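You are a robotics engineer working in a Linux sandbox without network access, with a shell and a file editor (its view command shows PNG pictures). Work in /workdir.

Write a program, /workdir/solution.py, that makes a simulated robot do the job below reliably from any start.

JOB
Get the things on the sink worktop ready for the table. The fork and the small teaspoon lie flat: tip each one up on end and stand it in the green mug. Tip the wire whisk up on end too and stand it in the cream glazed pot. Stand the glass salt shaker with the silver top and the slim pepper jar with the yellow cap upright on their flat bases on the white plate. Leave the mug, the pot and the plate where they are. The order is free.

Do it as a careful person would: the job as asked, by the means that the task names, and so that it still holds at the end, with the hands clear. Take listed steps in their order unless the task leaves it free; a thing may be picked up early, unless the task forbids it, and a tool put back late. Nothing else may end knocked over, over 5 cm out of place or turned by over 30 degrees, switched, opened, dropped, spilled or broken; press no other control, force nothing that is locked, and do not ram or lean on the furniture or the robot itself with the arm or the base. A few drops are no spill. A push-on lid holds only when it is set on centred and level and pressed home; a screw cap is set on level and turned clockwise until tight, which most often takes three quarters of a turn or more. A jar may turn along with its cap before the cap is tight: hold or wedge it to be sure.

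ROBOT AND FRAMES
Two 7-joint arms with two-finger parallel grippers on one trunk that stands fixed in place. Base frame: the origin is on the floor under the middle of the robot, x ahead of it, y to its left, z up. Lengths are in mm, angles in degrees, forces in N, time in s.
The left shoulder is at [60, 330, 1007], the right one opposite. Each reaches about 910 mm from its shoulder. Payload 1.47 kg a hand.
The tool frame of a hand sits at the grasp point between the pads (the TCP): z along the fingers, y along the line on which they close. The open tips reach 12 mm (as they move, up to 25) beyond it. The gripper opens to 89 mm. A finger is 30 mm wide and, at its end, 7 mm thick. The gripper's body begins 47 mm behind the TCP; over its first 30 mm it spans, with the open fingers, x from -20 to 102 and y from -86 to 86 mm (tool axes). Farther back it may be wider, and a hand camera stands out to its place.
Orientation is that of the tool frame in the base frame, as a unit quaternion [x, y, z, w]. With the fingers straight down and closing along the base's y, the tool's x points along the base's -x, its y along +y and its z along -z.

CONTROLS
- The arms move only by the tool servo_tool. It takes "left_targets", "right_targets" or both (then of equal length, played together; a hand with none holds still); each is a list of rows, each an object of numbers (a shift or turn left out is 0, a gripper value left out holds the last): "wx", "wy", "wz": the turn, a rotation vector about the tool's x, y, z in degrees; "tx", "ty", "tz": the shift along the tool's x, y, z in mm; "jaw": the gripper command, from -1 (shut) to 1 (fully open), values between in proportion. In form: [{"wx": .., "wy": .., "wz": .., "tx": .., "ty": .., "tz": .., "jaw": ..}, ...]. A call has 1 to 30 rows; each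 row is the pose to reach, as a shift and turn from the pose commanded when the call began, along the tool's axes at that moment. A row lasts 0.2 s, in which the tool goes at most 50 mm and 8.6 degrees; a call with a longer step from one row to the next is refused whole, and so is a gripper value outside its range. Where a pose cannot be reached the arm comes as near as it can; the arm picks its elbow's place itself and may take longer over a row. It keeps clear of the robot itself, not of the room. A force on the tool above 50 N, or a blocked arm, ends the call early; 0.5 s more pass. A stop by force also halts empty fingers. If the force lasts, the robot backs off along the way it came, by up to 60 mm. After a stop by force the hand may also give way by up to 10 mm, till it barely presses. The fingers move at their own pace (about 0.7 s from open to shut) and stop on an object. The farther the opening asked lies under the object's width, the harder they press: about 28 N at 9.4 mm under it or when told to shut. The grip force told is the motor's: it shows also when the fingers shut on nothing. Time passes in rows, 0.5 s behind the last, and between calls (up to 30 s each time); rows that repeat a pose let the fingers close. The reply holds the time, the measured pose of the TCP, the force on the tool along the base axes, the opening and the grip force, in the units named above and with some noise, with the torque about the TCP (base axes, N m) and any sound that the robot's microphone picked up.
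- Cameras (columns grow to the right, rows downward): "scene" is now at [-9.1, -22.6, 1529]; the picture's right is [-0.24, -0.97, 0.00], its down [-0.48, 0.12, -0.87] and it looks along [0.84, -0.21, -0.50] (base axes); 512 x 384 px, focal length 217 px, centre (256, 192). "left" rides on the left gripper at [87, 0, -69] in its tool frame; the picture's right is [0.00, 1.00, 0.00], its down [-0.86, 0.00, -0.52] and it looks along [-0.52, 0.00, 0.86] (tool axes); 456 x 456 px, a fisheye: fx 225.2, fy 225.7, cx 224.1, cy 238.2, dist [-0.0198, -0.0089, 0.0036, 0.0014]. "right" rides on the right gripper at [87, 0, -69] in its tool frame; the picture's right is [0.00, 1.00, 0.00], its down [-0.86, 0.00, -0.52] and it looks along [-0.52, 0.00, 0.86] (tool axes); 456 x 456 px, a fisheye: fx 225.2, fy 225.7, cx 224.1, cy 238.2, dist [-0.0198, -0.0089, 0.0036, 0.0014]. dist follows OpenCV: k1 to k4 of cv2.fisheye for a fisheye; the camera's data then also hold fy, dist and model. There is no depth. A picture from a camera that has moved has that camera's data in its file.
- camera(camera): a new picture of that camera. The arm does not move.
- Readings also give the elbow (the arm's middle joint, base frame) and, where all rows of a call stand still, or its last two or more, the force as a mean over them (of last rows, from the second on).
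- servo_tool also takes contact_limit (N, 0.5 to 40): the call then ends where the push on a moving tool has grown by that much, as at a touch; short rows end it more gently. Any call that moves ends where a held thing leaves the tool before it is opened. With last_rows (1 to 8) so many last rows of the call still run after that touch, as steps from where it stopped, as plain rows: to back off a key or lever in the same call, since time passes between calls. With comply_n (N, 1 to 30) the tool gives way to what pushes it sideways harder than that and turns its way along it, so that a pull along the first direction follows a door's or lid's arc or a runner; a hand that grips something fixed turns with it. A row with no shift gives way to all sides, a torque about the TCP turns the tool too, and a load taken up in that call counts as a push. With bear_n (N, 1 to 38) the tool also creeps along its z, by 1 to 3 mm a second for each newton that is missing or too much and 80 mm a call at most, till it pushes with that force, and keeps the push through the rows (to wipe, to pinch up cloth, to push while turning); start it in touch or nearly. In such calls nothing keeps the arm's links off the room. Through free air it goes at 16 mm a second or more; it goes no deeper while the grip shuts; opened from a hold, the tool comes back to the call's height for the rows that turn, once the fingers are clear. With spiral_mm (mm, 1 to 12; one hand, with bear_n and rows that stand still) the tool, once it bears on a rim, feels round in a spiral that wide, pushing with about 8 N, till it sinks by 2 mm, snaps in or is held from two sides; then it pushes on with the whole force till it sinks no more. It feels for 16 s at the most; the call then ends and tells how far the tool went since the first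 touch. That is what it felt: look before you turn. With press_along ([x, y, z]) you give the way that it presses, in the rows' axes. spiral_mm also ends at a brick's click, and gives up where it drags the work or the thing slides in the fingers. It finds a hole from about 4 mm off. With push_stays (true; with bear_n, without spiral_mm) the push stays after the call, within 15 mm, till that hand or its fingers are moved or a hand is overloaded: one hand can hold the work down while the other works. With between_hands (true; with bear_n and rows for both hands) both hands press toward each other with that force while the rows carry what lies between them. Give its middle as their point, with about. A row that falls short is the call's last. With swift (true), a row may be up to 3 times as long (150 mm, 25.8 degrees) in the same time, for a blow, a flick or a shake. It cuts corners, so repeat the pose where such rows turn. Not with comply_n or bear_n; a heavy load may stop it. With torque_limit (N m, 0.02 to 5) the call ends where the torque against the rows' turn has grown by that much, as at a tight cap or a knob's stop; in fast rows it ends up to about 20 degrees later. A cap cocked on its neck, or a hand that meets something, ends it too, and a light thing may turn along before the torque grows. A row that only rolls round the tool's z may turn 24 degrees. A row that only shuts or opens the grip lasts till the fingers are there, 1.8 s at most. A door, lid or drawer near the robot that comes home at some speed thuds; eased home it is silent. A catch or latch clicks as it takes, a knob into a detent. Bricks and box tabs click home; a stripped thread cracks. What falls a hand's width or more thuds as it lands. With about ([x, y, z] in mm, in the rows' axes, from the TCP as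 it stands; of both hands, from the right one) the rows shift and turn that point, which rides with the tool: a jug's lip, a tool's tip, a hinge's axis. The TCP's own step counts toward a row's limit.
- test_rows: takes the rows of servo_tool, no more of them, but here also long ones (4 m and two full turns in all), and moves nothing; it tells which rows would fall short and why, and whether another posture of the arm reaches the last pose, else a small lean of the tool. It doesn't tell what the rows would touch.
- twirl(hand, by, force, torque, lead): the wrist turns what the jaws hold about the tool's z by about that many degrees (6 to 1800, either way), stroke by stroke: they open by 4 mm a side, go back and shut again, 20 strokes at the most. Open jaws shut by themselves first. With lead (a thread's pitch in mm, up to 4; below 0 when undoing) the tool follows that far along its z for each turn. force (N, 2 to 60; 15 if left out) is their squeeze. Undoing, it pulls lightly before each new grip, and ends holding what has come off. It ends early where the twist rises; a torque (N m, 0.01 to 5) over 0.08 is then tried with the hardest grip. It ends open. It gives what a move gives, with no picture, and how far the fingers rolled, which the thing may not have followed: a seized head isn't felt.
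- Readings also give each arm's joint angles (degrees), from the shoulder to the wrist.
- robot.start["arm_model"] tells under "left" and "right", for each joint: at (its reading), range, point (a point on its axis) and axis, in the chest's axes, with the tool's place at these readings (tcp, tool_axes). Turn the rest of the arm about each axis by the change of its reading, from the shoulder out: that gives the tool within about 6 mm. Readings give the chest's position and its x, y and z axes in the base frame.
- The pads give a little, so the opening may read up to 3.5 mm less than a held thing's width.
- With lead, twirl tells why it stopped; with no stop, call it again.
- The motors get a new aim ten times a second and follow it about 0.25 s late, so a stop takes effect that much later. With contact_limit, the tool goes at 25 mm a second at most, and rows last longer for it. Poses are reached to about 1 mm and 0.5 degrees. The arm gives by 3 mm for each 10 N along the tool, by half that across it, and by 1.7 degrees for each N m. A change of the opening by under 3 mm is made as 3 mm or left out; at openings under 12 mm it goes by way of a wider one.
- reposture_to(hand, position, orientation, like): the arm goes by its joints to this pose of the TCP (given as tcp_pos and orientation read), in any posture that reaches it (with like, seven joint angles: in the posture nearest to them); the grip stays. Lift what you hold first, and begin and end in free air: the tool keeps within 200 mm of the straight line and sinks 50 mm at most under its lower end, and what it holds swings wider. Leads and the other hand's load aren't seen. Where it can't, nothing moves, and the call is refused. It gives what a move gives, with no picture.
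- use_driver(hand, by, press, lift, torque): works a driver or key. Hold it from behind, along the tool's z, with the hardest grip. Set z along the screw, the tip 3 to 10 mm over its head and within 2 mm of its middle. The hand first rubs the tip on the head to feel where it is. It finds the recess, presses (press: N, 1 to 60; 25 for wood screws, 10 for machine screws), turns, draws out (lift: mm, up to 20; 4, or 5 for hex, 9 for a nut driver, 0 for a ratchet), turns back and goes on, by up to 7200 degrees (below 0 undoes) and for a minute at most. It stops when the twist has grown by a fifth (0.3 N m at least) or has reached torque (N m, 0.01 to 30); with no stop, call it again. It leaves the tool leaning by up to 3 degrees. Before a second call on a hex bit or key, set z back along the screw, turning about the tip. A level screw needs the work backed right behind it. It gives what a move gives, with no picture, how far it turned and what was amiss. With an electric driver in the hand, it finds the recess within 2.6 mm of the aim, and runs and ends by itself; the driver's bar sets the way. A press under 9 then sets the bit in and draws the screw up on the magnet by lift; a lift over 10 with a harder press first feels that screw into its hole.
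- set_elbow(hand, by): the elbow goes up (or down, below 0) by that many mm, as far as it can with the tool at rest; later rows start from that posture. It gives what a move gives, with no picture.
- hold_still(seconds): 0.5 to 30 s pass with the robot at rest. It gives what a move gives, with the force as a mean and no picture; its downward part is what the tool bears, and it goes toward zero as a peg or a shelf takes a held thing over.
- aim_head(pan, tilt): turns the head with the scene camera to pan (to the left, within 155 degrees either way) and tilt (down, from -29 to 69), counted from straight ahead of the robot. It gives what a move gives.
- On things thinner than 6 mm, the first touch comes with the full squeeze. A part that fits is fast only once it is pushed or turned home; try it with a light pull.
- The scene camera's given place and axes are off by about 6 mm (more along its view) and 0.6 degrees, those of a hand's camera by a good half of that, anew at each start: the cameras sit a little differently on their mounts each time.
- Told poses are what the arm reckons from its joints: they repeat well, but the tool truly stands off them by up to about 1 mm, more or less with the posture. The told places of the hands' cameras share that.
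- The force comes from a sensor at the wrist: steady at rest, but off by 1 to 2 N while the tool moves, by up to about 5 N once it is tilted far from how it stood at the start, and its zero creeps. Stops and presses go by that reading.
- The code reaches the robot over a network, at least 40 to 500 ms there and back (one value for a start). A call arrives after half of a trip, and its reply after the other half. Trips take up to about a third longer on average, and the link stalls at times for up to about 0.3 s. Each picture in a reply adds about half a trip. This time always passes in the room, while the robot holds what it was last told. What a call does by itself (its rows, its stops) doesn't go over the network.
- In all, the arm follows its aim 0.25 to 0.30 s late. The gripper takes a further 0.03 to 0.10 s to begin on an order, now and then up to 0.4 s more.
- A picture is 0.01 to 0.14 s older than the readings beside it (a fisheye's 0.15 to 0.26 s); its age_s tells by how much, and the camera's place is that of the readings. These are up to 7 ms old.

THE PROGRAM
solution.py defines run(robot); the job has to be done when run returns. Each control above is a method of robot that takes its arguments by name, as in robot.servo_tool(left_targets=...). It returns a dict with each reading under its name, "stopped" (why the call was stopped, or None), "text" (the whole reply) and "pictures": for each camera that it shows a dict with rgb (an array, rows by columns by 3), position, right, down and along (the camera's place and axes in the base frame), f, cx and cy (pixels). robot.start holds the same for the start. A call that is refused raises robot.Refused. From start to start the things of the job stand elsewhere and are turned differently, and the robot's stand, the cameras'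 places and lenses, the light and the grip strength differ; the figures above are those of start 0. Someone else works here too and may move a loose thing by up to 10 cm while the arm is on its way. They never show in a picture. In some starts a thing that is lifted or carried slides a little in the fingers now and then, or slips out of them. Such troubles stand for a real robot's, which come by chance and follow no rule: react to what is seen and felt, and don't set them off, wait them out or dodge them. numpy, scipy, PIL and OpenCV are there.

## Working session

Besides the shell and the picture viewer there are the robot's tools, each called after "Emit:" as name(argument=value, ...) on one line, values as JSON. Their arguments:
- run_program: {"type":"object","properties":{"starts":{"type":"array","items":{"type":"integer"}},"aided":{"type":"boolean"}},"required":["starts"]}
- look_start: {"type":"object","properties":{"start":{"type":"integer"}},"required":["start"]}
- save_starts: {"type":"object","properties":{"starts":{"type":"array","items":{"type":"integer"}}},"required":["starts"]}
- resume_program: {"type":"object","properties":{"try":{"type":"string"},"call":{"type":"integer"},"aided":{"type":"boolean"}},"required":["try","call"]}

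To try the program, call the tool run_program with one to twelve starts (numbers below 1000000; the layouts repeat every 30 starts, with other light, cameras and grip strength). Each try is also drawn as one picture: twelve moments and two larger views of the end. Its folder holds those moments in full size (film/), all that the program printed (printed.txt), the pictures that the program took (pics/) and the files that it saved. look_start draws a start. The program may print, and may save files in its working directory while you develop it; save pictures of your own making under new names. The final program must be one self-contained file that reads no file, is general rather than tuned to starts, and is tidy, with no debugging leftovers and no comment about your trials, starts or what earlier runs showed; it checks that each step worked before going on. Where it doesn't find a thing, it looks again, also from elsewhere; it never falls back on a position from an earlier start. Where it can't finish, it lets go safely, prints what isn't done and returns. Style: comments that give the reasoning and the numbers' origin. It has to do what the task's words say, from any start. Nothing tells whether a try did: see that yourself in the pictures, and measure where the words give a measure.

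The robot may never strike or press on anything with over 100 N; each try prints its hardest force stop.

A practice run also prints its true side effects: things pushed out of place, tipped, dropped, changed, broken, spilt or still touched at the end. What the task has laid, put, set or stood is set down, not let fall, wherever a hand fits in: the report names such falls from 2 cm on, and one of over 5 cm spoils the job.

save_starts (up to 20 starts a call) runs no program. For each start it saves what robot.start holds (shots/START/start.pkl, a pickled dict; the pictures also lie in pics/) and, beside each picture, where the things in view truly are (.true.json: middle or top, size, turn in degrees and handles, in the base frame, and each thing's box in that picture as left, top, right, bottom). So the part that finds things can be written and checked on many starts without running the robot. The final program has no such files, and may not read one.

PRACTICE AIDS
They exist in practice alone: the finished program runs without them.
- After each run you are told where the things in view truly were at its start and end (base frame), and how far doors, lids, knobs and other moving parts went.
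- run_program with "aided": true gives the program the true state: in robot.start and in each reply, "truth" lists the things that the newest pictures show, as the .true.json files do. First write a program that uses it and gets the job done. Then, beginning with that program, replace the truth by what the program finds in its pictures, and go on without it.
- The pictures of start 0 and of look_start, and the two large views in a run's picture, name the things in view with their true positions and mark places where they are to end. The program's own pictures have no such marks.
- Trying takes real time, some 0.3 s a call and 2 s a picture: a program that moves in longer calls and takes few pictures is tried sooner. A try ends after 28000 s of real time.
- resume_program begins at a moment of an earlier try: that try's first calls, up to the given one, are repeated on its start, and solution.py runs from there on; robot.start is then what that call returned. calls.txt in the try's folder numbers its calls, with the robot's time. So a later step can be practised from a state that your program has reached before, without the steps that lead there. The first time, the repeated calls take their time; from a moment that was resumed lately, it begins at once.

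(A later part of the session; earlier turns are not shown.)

View /workdir/pics/a.png

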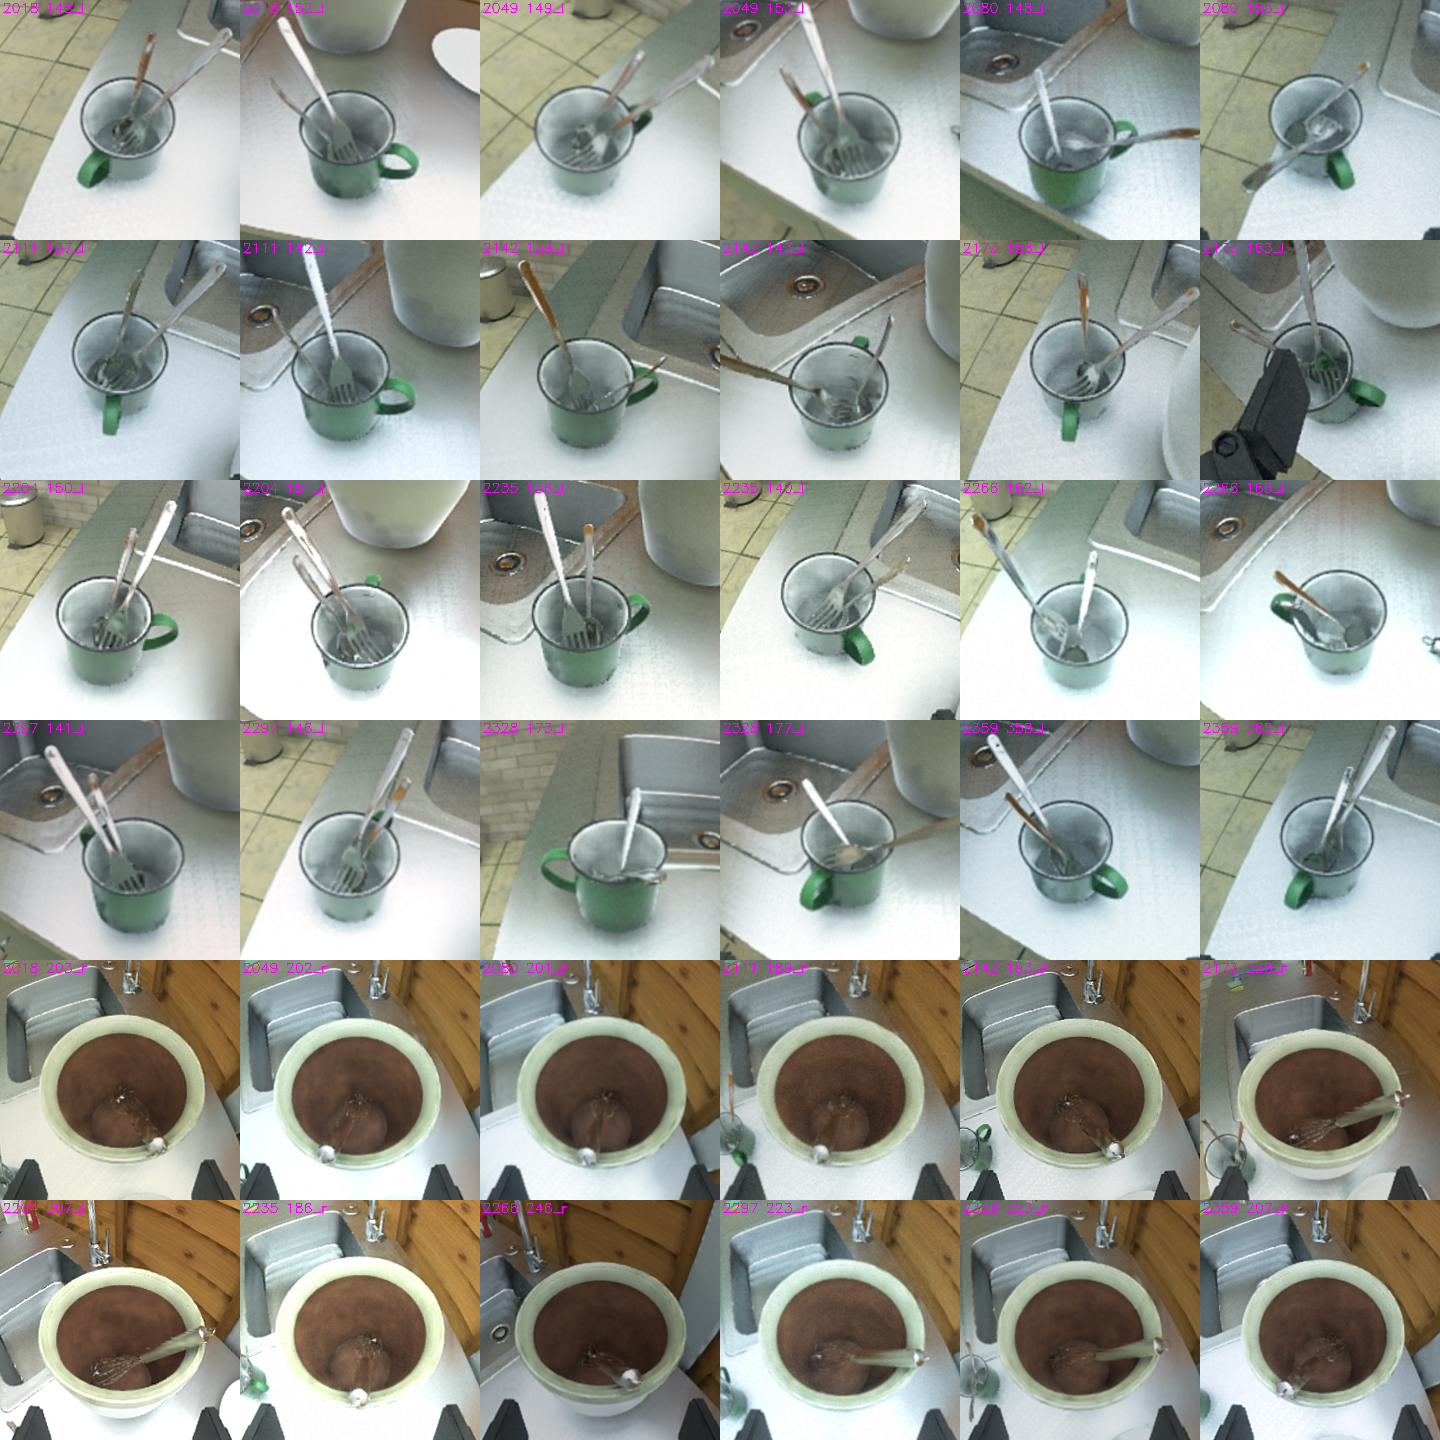

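Emit:
run_program(starts=[3020,3051,3082,3113,3144,3175,41730,52803,63906,74987,86005,97093])

```text
start 3020: the program ran to its end; ended at 727 s after 331 calls; force stops 0; side effects: none; picture: runs/038_start3020/film.png
truly, at the start (base frame, mm): teaspoon middle [680.0, 167.0, 917.0], turned -170.0 degrees; enamel mug middle [886.0, 108.0, 950.0], turned -120.0 degrees; fork middle [577.0, 85.0, 921.0], turned -180.0 degrees; whisk middle [577.0, 20.0, 937.0], turned -180.0 degrees; glazed plant pot middle [892.0, -136.0, 1017.0], turned -74.0 degrees; spice jar middle [392.0, -277.0, 960.0], turned 71.0 degrees; side plate top [611.0, -237.0, 916.0], turned -98.0 degrees; salt shaker middle [395.0, -24.0, 954.0], turned 6.0 degrees; lid middle [392.0, -277.0, 1004.0], turned 71.0 degrees
truly, at the end (base frame, mm): teaspoon middle [907.0, 128.0, 967.0], turned 178.0 degrees; enamel mug middle [886.0, 108.0, 950.0], turned -120.0 degrees; fork middle [861.0, 91.0, 1009.0], turned 36.0 degrees; whisk middle [867.0, -129.0, 1035.0], turned -15.0 degrees; glazed plant pot middle [892.0, -136.0, 1017.0], turned -74.0 degrees; spice jar middle [582.0, -237.0, 966.0], turned 81.0 degrees; side plate top [611.0, -237.0, 916.0], turned -98.0 degrees; salt shaker middle [642.0, -237.0, 960.0], turned -30.0 degrees
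truly, parts that move: sink unit cupboard door turns from 0 (shut) to 94 (open) degrees: 0 at the start, 0 to 0 on the way, 0 at the end
the whisk is not where it was

start 3051: the program ran to its end; ended at 507 s after 308 calls; force stops 0; side effects: none; picture: runs/038_start3051/film.png
truly, at the start (base frame, mm): teaspoon middle [509.0, 140.0, 917.0], turned -180.0 degrees; enamel mug middle [815.0, 124.0, 950.0], turned -11.0 degrees; fork middle [569.0, 85.0, 921.0], turned -177.0 degrees; whisk middle [509.0, 20.0, 937.0], turned 180.0 degrees; glazed plant pot middle [863.0, -132.0, 1017.0], turned 135.0 degrees; spice jar middle [415.0, -375.0, 960.0], turned 106.0 degrees; side plate top [556.0, -141.0, 916.0], turned -78.0 degrees; salt shaker middle [389.0, -70.0, 954.0], turned 90.0 degrees; lid middle [415.0, -375.0, 1004.0], turned 106.0 degrees
truly, at the end (base frame, mm): teaspoon middle [833.0, 118.0, 979.0], turned 166.0 degrees; enamel mug middle [815.0, 125.0, 950.0], turned -10.0 degrees; fork middle [833.0, 126.0, 987.0], turned 175.0 degrees; whisk middle [846.0, -139.0, 1041.0], turned 22.0 degrees; glazed plant pot middle [863.0, -132.0, 1017.0], turned 135.0 degrees; spice jar middle [525.0, -141.0, 966.0], turned 131.0 degrees; salt shaker middle [586.0, -142.0, 960.0], turned 90.0 degrees
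truly, parts that move: sink unit cupboard door turns from 0 (shut) to 94 (open) degrees: 0 at the start, 0 to 0 on the way, 0 at the end
the teaspoon is not where it was

start 3082: the program ran to its end; ended at 515 s after 291 calls; force stops 0; side effects: none; picture: runs/038_start3082/film.png
truly, at the start (base frame, mm): teaspoon middle [663.0, 139.0, 917.0], turned 54.0 degrees; enamel mug middle [919.0, 79.0, 950.0], turned -3.0 degrees; fork middle [537.0, -90.0, 921.0], turned -151.0 degrees; whisk middle [500.0, 20.0, 937.0], turned 180.0 degrees; glazed plant pot middle [805.0, -192.0, 1017.0], turned -170.0 degrees; spice jar middle [385.0, -305.0, 960.0], turned -29.0 degrees; side plate top [542.0, -277.0, 916.0], turned -80.0 degrees; salt shaker middle [407.0, 113.0, 954.0], turned 170.0 degrees; lid middle [385.0, -305.0, 1004.0], turned -29.0 degrees
truly, at the end (base frame, mm): enamel mug middle [919.0, 80.0, 950.0], turned -3.0 degrees; fork middle [927.0, 107.0, 990.0], turned -147.0 degrees; whisk middle [826.0, -174.0, 1037.0], turned -120.0 degrees; glazed plant pot middle [805.0, -192.0, 1017.0], turned -169.0 degrees; spice jar middle [515.0, -276.0, 966.0], turned -24.0 degrees; side plate top [542.0, -277.0, 916.0], turned -80.0 degrees; salt shaker middle [570.0, -276.0, 960.0], turned 115.0 degrees
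truly, parts that move: sink unit cupboard door turns from 0 (shut) to 94 (open) degrees: 0 at the start, 0 to 0 on the way, 0 at the end

start 3113: the program ran to its end; ended at 670 s after 395 calls; force stops 0; side effects: none; picture: runs/038_start3113/film.png
truly, at the start (base frame, mm): teaspoon middle [435.0, 114.0, 917.0], turned -24.0 degrees; enamel mug middle [862.0, 88.0, 950.0], turned 89.0 degrees; fork middle [681.0, 81.0, 921.0], turned 113.0 degrees; whisk middle [540.0, -103.0, 937.0], turned -180.0 degrees; glazed plant pot middle [867.0, -308.0, 1017.0], turned -157.0 degrees; spice jar middle [409.0, -333.0, 960.0], turned -55.0 degrees; side plate top [590.0, -293.0, 916.0], turned 90.0 degrees; salt shaker middle [396.0, -191.0, 954.0], turned 19.0 degrees; lid middle [409.0, -333.0, 1004.0], turned -55.0 degrees
truly, at the end (base frame, mm): enamel mug middle [862.0, 88.0, 950.0], turned 89.0 degrees; fork middle [880.0, 44.0, 988.0], turned 135.0 degrees; glazed plant pot middle [867.0, -308.0, 1017.0], turned -157.0 degrees; spice jar middle [561.0, -295.0, 966.0], turned -55.0 degrees; side plate top [590.0, -293.0, 916.0], turned 90.0 degrees; salt shaker middle [621.0, -294.0, 960.0], turned 22.0 degrees
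truly, parts that move: sink unit cupboard door turns from 0 (shut) to 94 (open) degrees: 0 at the start, 0 to 0 on the way, 0 at the end
the arm cannot carry the whisk from this posture
the whisk slipped out

start 3144: the program ran to its end; ended at 463 s after 270 calls; force stops 0; side effects: none; picture: runs/038_start3144/film.png
truly, at the start (base frame, mm): teaspoon middle [709.0, 105.0, 917.0], turned 13.0 degrees; enamel mug middle [810.0, 0.0, 950.0], turned 8.0 degrees; fork middle [512.0, 123.0, 921.0], turned 176.0 degrees; whisk middle [497.0, -41.0, 937.0], turned -170.0 degrees; glazed plant pot middle [776.0, -248.0, 1017.0], turned -10.0 degrees; spice jar middle [416.0, -405.0, 960.0], turned -40.0 degrees; side plate top [540.0, -258.0, 916.0], turned 90.0 degrees; salt shaker middle [370.0, -135.0, 954.0], turned -106.0 degrees; lid middle [416.0, -405.0, 1004.0], turned -40.0 degrees
truly, at the end (base frame, mm): teaspoon middle [812.0, -31.0, 979.0], turned 117.0 degrees; enamel mug middle [811.0, 1.0, 950.0], turned 7.0 degrees; fork middle [829.0, 2.0, 986.0], turned -176.0 degrees; whisk middle [789.0, -237.0, 1042.0], turned -147.0 degrees; glazed plant pot middle [776.0, -248.0, 1017.0], turned -10.0 degrees; spice jar middle [510.0, -257.0, 966.0], turned -20.0 degrees; salt shaker middle [570.0, -258.0, 960.0], turned -66.0 degrees
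truly, parts that move: tap spout turns from 0 (shut) to 60 (open) degrees: 0 at the start, 0 to 0 on the way, 0 at the end; tap lever turns from 0 (shut) to 40 (open) degrees: -0 at the start, -0 to -0 on the way, -0 at the end

start 3175: the program ran to its end; ended at 524 s after 296 calls; force stops 0; side effects: none; picture: runs/038_start3175/film.png
truly, at the start (base frame, mm): teaspoon middle [399.0, 91.0, 917.0], turned -79.0 degrees; enamel mug middle [936.0, 88.0, 950.0], turned -14.0 degrees; fork middle [540.0, 31.0, 921.0], turned -180.0 degrees; whisk middle [540.0, -34.0, 937.0], turned 180.0 degrees; glazed plant pot middle [883.0, -156.0, 1017.0], turned -91.0 degrees; spice jar middle [418.0, -258.0, 960.0], turned 153.0 degrees; side plate top [590.0, -224.0, 916.0], turned 90.0 degrees; salt shaker middle [446.0, -136.0, 954.0], turned -147.0 degrees; lid middle [418.0, -258.0, 1004.0], turned 153.0 degrees
truly, at the end (base frame, mm): teaspoon middle [926.0, 124.0, 979.0], turned -90.0 degrees; enamel mug middle [937.0, 87.0, 950.0], turned -13.0 degrees; fork middle [954.0, 87.0, 987.0], turned 175.0 degrees; whisk middle [860.0, -151.0, 1038.0], turned -7.0 degrees; glazed plant pot middle [883.0, -156.0, 1017.0], turned -91.0 degrees; spice jar middle [569.0, -205.0, 966.0], turned 162.0 degrees; side plate top [590.0, -224.0, 916.0], turned 90.0 degrees; salt shaker middle [612.0, -246.0, 960.0], turned -147.0 degrees
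truly, parts that move: sink unit cupboard door turns from 0 (shut) to 94 (open) degrees: 0 at the start, 0 to 0 on the way, 0 at the end

start 41730: the program ran to its end; ended at 620 s after 339 calls; force stops 0; side effects: none; picture: runs/038_start41730/film.png
truly, at the start (base frame, mm): teaspoon middle [509.0, -269.0, 917.0], turned 91.0 degrees; enamel mug middle [542.0, 30.0, 950.0], turned -36.0 degrees; fork middle [565.0, -233.0, 921.0], turned -90.0 degrees; whisk middle [640.0, -270.0, 937.0], turned -92.0 degrees; glazed plant pot middle [826.0, 59.0, 1017.0], turned -86.0 degrees; spice jar middle [646.0, -461.0, 960.0], turned -17.0 degrees; side plate top [883.0, -356.0, 916.0], turned -16.0 degrees; salt shaker middle [767.0, -192.0, 954.0], turned -20.0 degrees
truly, at the end (base frame, mm): teaspoon middle [559.0, 45.0, 975.0], turned -129.0 degrees; enamel mug middle [542.0, 30.0, 950.0], turned -37.0 degrees; fork middle [536.0, 72.0, 987.0], turned -105.0 degrees; whisk middle [810.0, 45.0, 1042.0], turned 11.0 degrees; glazed plant pot middle [826.0, 59.0, 1017.0], turned -86.0 degrees; spice jar middle [863.0, -335.0, 966.0], turned 8.0 degrees; side plate top [883.0, -356.0, 916.0], turned -16.0 degrees; salt shaker middle [904.0, -377.0, 960.0], turned -59.0 degrees
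truly, parts that move: sink unit cupboard door turns from 0 (shut) to 94 (open) degrees: 0 at the start, 0 to 0 on the way, 0 at the end; tap spout turns from 0 (shut) to 60 (open) degrees: 0 at the start, 0 to 0 on the way, 0 at the end; tap lever turns from 0 (shut) to 40 (open) degrees: -0 at the start, -0 to -0 on the way, -0 at the end
the fork slipped out
there is no room for this grip on the fork

start 52803: the program ran to its end; ended at 628 s after 300 calls; force stops 0; side effects: none; picture: runs/038_start52803/film.png
truly, at the start (base frame, mm): teaspoon middle [477.0, -5.0, 917.0], turned 95.0 degrees; enamel mug middle [514.0, 255.0, 950.0], turned 44.0 degrees; fork middle [535.0, -110.0, 921.0], turned -90.0 degrees; whisk middle [600.0, -110.0, 937.0], turned -90.0 degrees; glazed plant pot middle [807.0, 236.0, 1017.0], turned 115.0 degrees; spice jar middle [827.0, -261.0, 960.0], turned -62.0 degrees; side plate top [817.0, -59.0, 916.0], turned -170.0 degrees; salt shaker middle [734.0, -259.0, 954.0], turned 67.0 degrees
truly, at the end (base frame, mm): enamel mug middle [514.0, 256.0, 950.0], turned 44.0 degrees; fork middle [505.0, 286.0, 998.0], turned -93.0 degrees; whisk middle [780.0, 238.0, 1036.0], turned -19.0 degrees; glazed plant pot middle [807.0, 236.0, 1017.0], turned 115.0 degrees; spice jar middle [788.0, -58.0, 966.0], turned -46.0 degrees; salt shaker middle [847.0, -58.0, 960.0], turned 76.0 degrees
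truly, parts that move: tap spout turns from 0 (shut) to 60 (open) degrees: 0 at the start, 0 to 0 on the way, 0 at the end; tap lever turns from 0 (shut) to 40 (open) degrees: -0 at the start, -0 to -0 on the way, -0 at the end; sink unit cupboard door turns from 0 (shut) to 94 (open) degrees: 0 at the start, 0 to 0 on the way, 0 at the end

start 63906: the program ran to its end; ended at 521 s after 312 calls; force stops 0; side effects: none; picture: runs/038_start63906/film.png
truly, at the start (base frame, mm): teaspoon middle [510.0, -52.0, 917.0], turned -90.0 degrees; enamel mug middle [553.0, 223.0, 950.0], turned -58.0 degrees; fork middle [565.0, -52.0, 921.0], turned -90.0 degrees; whisk middle [630.0, -52.0, 937.0], turned -90.0 degrees; glazed plant pot middle [912.0, 240.0, 1017.0], turned -10.0 degrees; spice jar middle [844.0, -146.0, 960.0], turned 48.0 degrees; side plate top [820.0, -2.0, 916.0], turned 180.0 degrees; salt shaker middle [544.0, -197.0, 954.0], turned 155.0 degrees
truly, at the end (base frame, mm): teaspoon middle [555.0, 243.0, 966.0], turned -127.0 degrees; enamel mug middle [552.0, 222.0, 950.0], turned -58.0 degrees; fork middle [529.0, 203.0, 987.0], turned 76.0 degrees; whisk middle [893.0, 238.0, 1042.0], turned -15.0 degrees; glazed plant pot middle [912.0, 240.0, 1017.0], turned -10.0 degrees; spice jar middle [788.0, -2.0, 966.0], turned 62.0 degrees; side plate top [820.0, -2.0, 916.0], turned 180.0 degrees; salt shaker middle [850.0, 0.0, 960.0], turned -162.0 degrees
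truly, parts that move: tap spout turns from 0 (shut) to 60 (open) degrees: 0 at the start, 0 to 0 on the way, 0 at the end; tap lever turns from 0 (shut) to 40 (open) degrees: -0 at the start, -0 to -0 on the way, -0 at the end; sink unit cupboard door turns from 0 (shut) to 94 (open) degrees: 0 at the start, 0 to 0 on the way, 0 at the end
the teaspoon slipped out

start 74987: the program ran to its end; ended at 587 s after 341 calls; force stops 0; side effects: none; picture: runs/038_start74987/film.png
truly, at the start (base frame, mm): teaspoon middle [540.0, 176.0, 917.0], turned -180.0 degrees; enamel mug middle [891.0, 101.0, 950.0], turned -15.0 degrees; fork middle [650.0, 128.0, 921.0], turned -1.0 degrees; whisk middle [540.0, 56.0, 937.0], turned 180.0 degrees; glazed plant pot middle [875.0, -157.0, 1017.0], turned -143.0 degrees; spice jar middle [646.0, -89.0, 960.0], turned -95.0 degrees; side plate top [509.0, -308.0, 916.0], turned -155.0 degrees; salt shaker middle [386.0, -83.0, 954.0], turned 111.0 degrees
truly, at the end (base frame, mm): teaspoon middle [907.0, 98.0, 975.0], turned 167.0 degrees; enamel mug middle [892.0, 101.0, 950.0], turned -14.0 degrees; fork middle [886.0, 72.0, 989.0], turned 118.0 degrees; whisk middle [861.0, -166.0, 1042.0], turned 36.0 degrees; glazed plant pot middle [875.0, -157.0, 1017.0], turned -143.0 degrees; spice jar middle [488.0, -284.0, 966.0], turned -125.0 degrees; side plate top [509.0, -308.0, 916.0], turned -155.0 degrees; salt shaker middle [530.0, -330.0, 960.0], turned 104.0 degrees
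truly, parts that move: sink unit cupboard door turns from 0 (shut) to 94 (open) degrees: 0 at the start, 0 to 0 on the way, 0 at the end; tap lever turns from 0 (shut) to 40 (open) degrees: -0 at the start, -0 to -0 on the way, -0 at the end; tap spout turns from 0 (shut) to 60 (open) degrees: 0 at the start, 0 to 0 on the way, 0 at the end

start 86005: the program ran to its end; ended at 658 s after 353 calls; force stops 0; side effects: none; picture: runs/038_start86005/film.png
truly, at the start (base frame, mm): teaspoon middle [399.0, 91.0, 917.0], turned -79.0 degrees; enamel mug middle [936.0, 89.0, 950.0], turned -14.0 degrees; fork middle [540.0, 31.0, 921.0], turned -180.0 degrees; whisk middle [540.0, -34.0, 937.0], turned -180.0 degrees; glazed plant pot middle [883.0, -156.0, 1017.0], turned -91.0 degrees; spice jar middle [418.0, -258.0, 960.0], turned 153.0 degrees; side plate top [590.0, -224.0, 916.0], turned 90.0 degrees; salt shaker middle [446.0, -136.0, 954.0], turned -147.0 degrees; lid middle [418.0, -258.0, 1004.0], turned 153.0 degrees
truly, at the end (base frame, mm): enamel mug middle [936.0, 89.0, 950.0], turned -14.0 degrees; glazed plant pot middle [883.0, -156.0, 1017.0], turned -91.0 degrees; spice jar middle [564.0, -226.0, 966.0], turned 163.0 degrees; side plate top [594.0, -226.0, 916.0], turned 91.0 degrees; salt shaker middle [621.0, -222.0, 960.0], turned -5.0 degrees
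truly, parts that move: sink unit cupboard door turns from 0 (shut) to 94 (open) degrees: 0 at the start, 0 to 0 on the way, 0 at the end
the salt shaker slipped out

start 97093: the program ran to its end; ended at 552 s after 346 calls; force stops 0; side effects: none; picture: runs/038_start97093/film.png
truly, at the start (base frame, mm): teaspoon middle [531.0, 144.0, 917.0], turned -166.0 degrees; enamel mug middle [866.0, 105.0, 950.0], turned -167.0 degrees; fork middle [619.0, 85.0, 921.0], turned -180.0 degrees; whisk middle [619.0, 20.0, 937.0], turned 180.0 degrees; glazed plant pot middle [909.0, -120.0, 1017.0], turned 90.0 degrees; spice jar middle [425.0, -310.0, 960.0], turned -77.0 degrees; side plate top [671.0, -147.0, 916.0], turned -3.0 degrees; salt shaker middle [383.0, -64.0, 954.0], turned 46.0 degrees; lid middle [425.0, -310.0, 1004.0], turned -77.0 degrees
truly, at the end (base frame, mm): teaspoon middle [914.0, 102.0, 977.0], turned 164.0 degrees; enamel mug middle [867.0, 104.0, 950.0], turned -167.0 degrees; fork middle [909.0, 89.0, 988.0], turned 153.0 degrees; whisk middle [882.0, -119.0, 1034.0], turned -10.0 degrees; glazed plant pot middle [909.0, -120.0, 1017.0], turned 90.0 degrees; spice jar middle [651.0, -128.0, 966.0], turned -53.0 degrees; side plate top [671.0, -147.0, 916.0], turned -3.0 degrees; salt shaker middle [694.0, -169.0, 960.0], turned 36.0 degrees
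truly, parts that move: sink unit cupboard door turns from 0 (shut) to 94 (open) degrees: 0 at the start, 0 to 0 on the way, 0 at the end
```

```bash
cd /workdir/dev; export OMP_NUM_THREADS=1
python3 endview.py 038 mug 2 3020:886,108 3051:815,125 3082:919,80 3113:862,88 3144:811,1 3175:937,87 41730:542,30 52803:514,256 63906:552,222 74987:892,101 86005:936,89 97093:867,104; cp ../pics/a.png ../pics/b.png
python3 endview.py 038 pot 1 3020:892,-136 3051:863,-132 3082:805,-192 3113:867,-308 3144:776,-248 3175:883,-156 41730:826,59 52803:807,236 63906:912,240 74987:875,-157 86005:883,-156 97093:909,-120
python3 -c "
import cv2,numpy as np; cv2.imwrite('/workdir/pics/a.png',np.vstack([cv2.imread('/workdir/pics/b.png'),cv2.imread('/workdir/pics/a.png')]))"
cd ..; cat runs/03[678]_*/printed.txt | sort | uniq -c; echo; grep -l slipped runs/03[678]_*/printed.txt | wc -l; md5sum solution.py runs/03[678]_*/solution.py | cut -c1-32 | sort | uniq -c
```

```text
      1 Not sure: the teaspoon was let go in the mug, but is not to be made out there.
      1 the arm cannot carry the whisk from this posture
      1 the fingers did not get the teaspoon
      1 the fingers met something over the teaspoon
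      2 the fork is not where it was
      3 the fork slipped out
      1 the salt shaker slipped out
      1 the teaspoon is not where it was
      3 the teaspoon slipped out
      1 the whisk is not where it was
      5 the whisk slipped out
      1 there is no room for this grip on the fork

10
     37 def0473b4b2be0c664ca7f4c2b8e943c
```

View /workdir/pics/a.png

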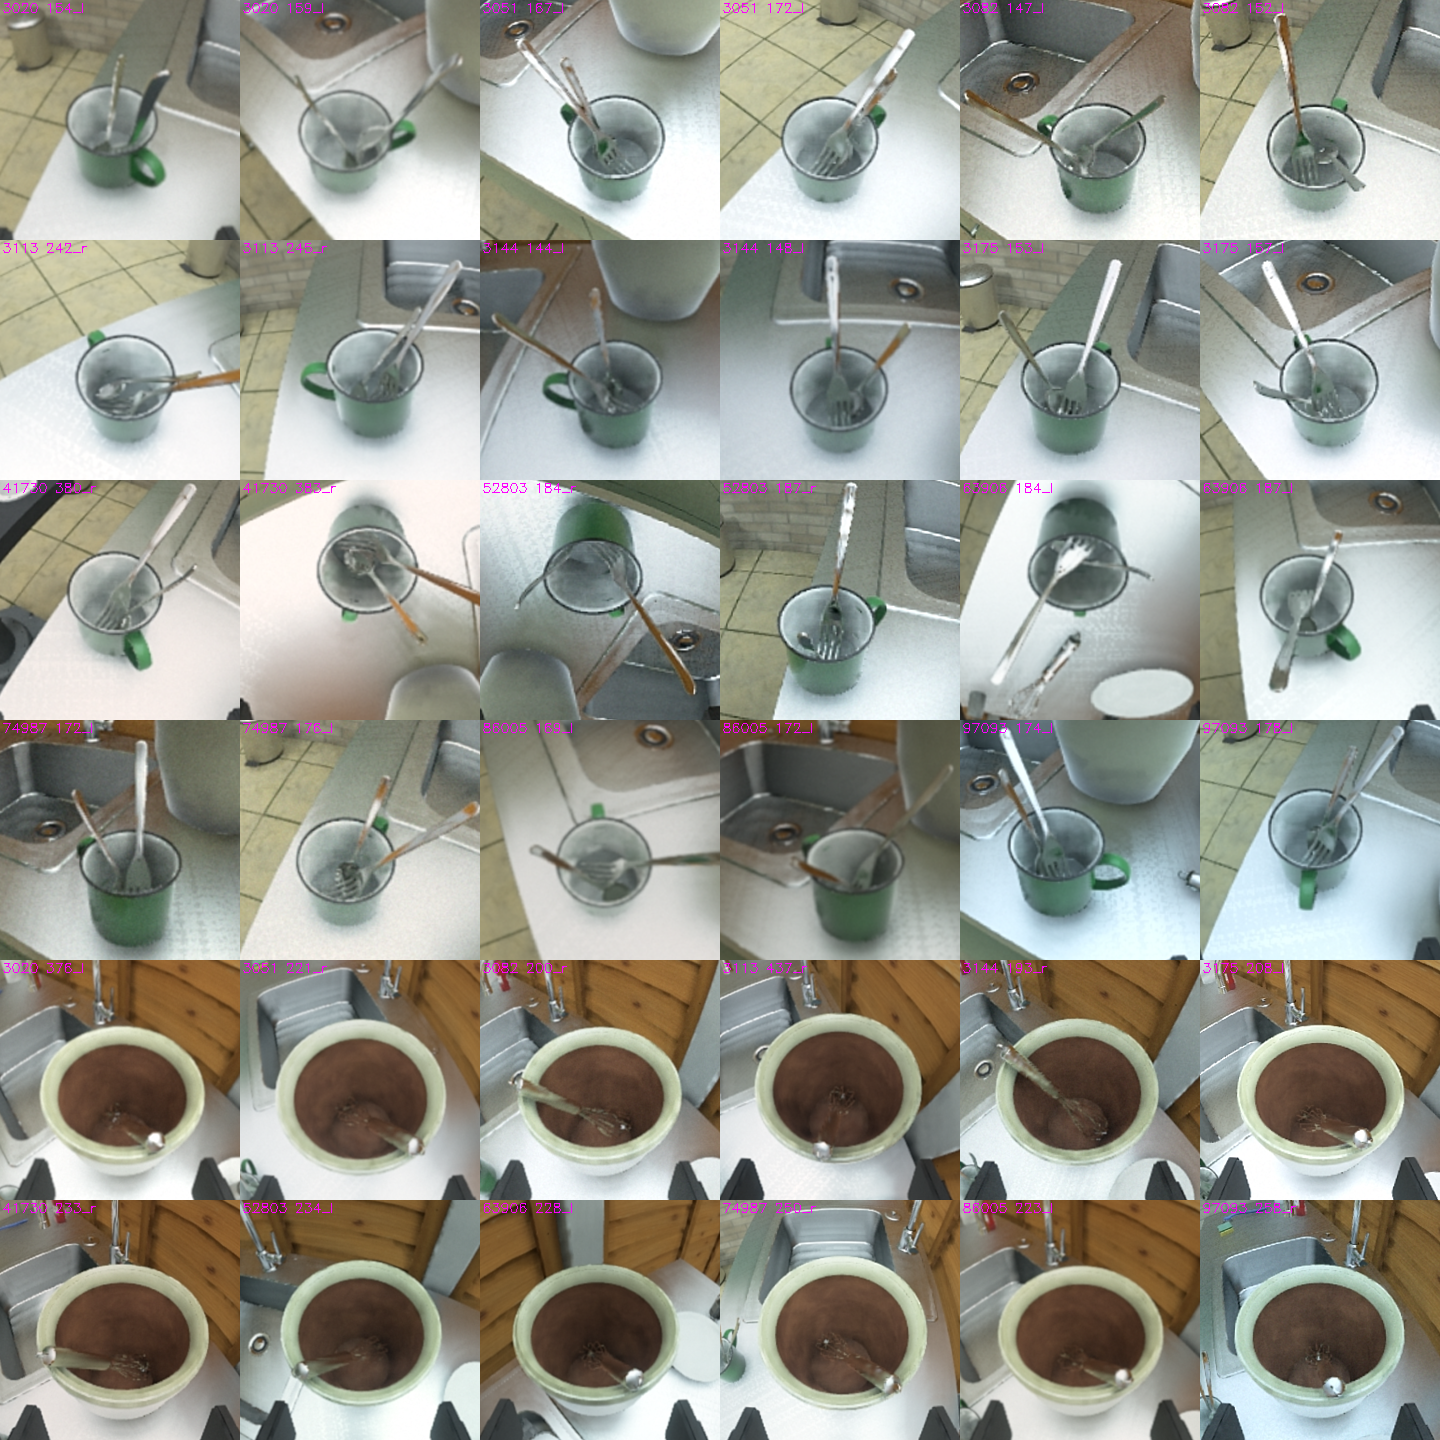

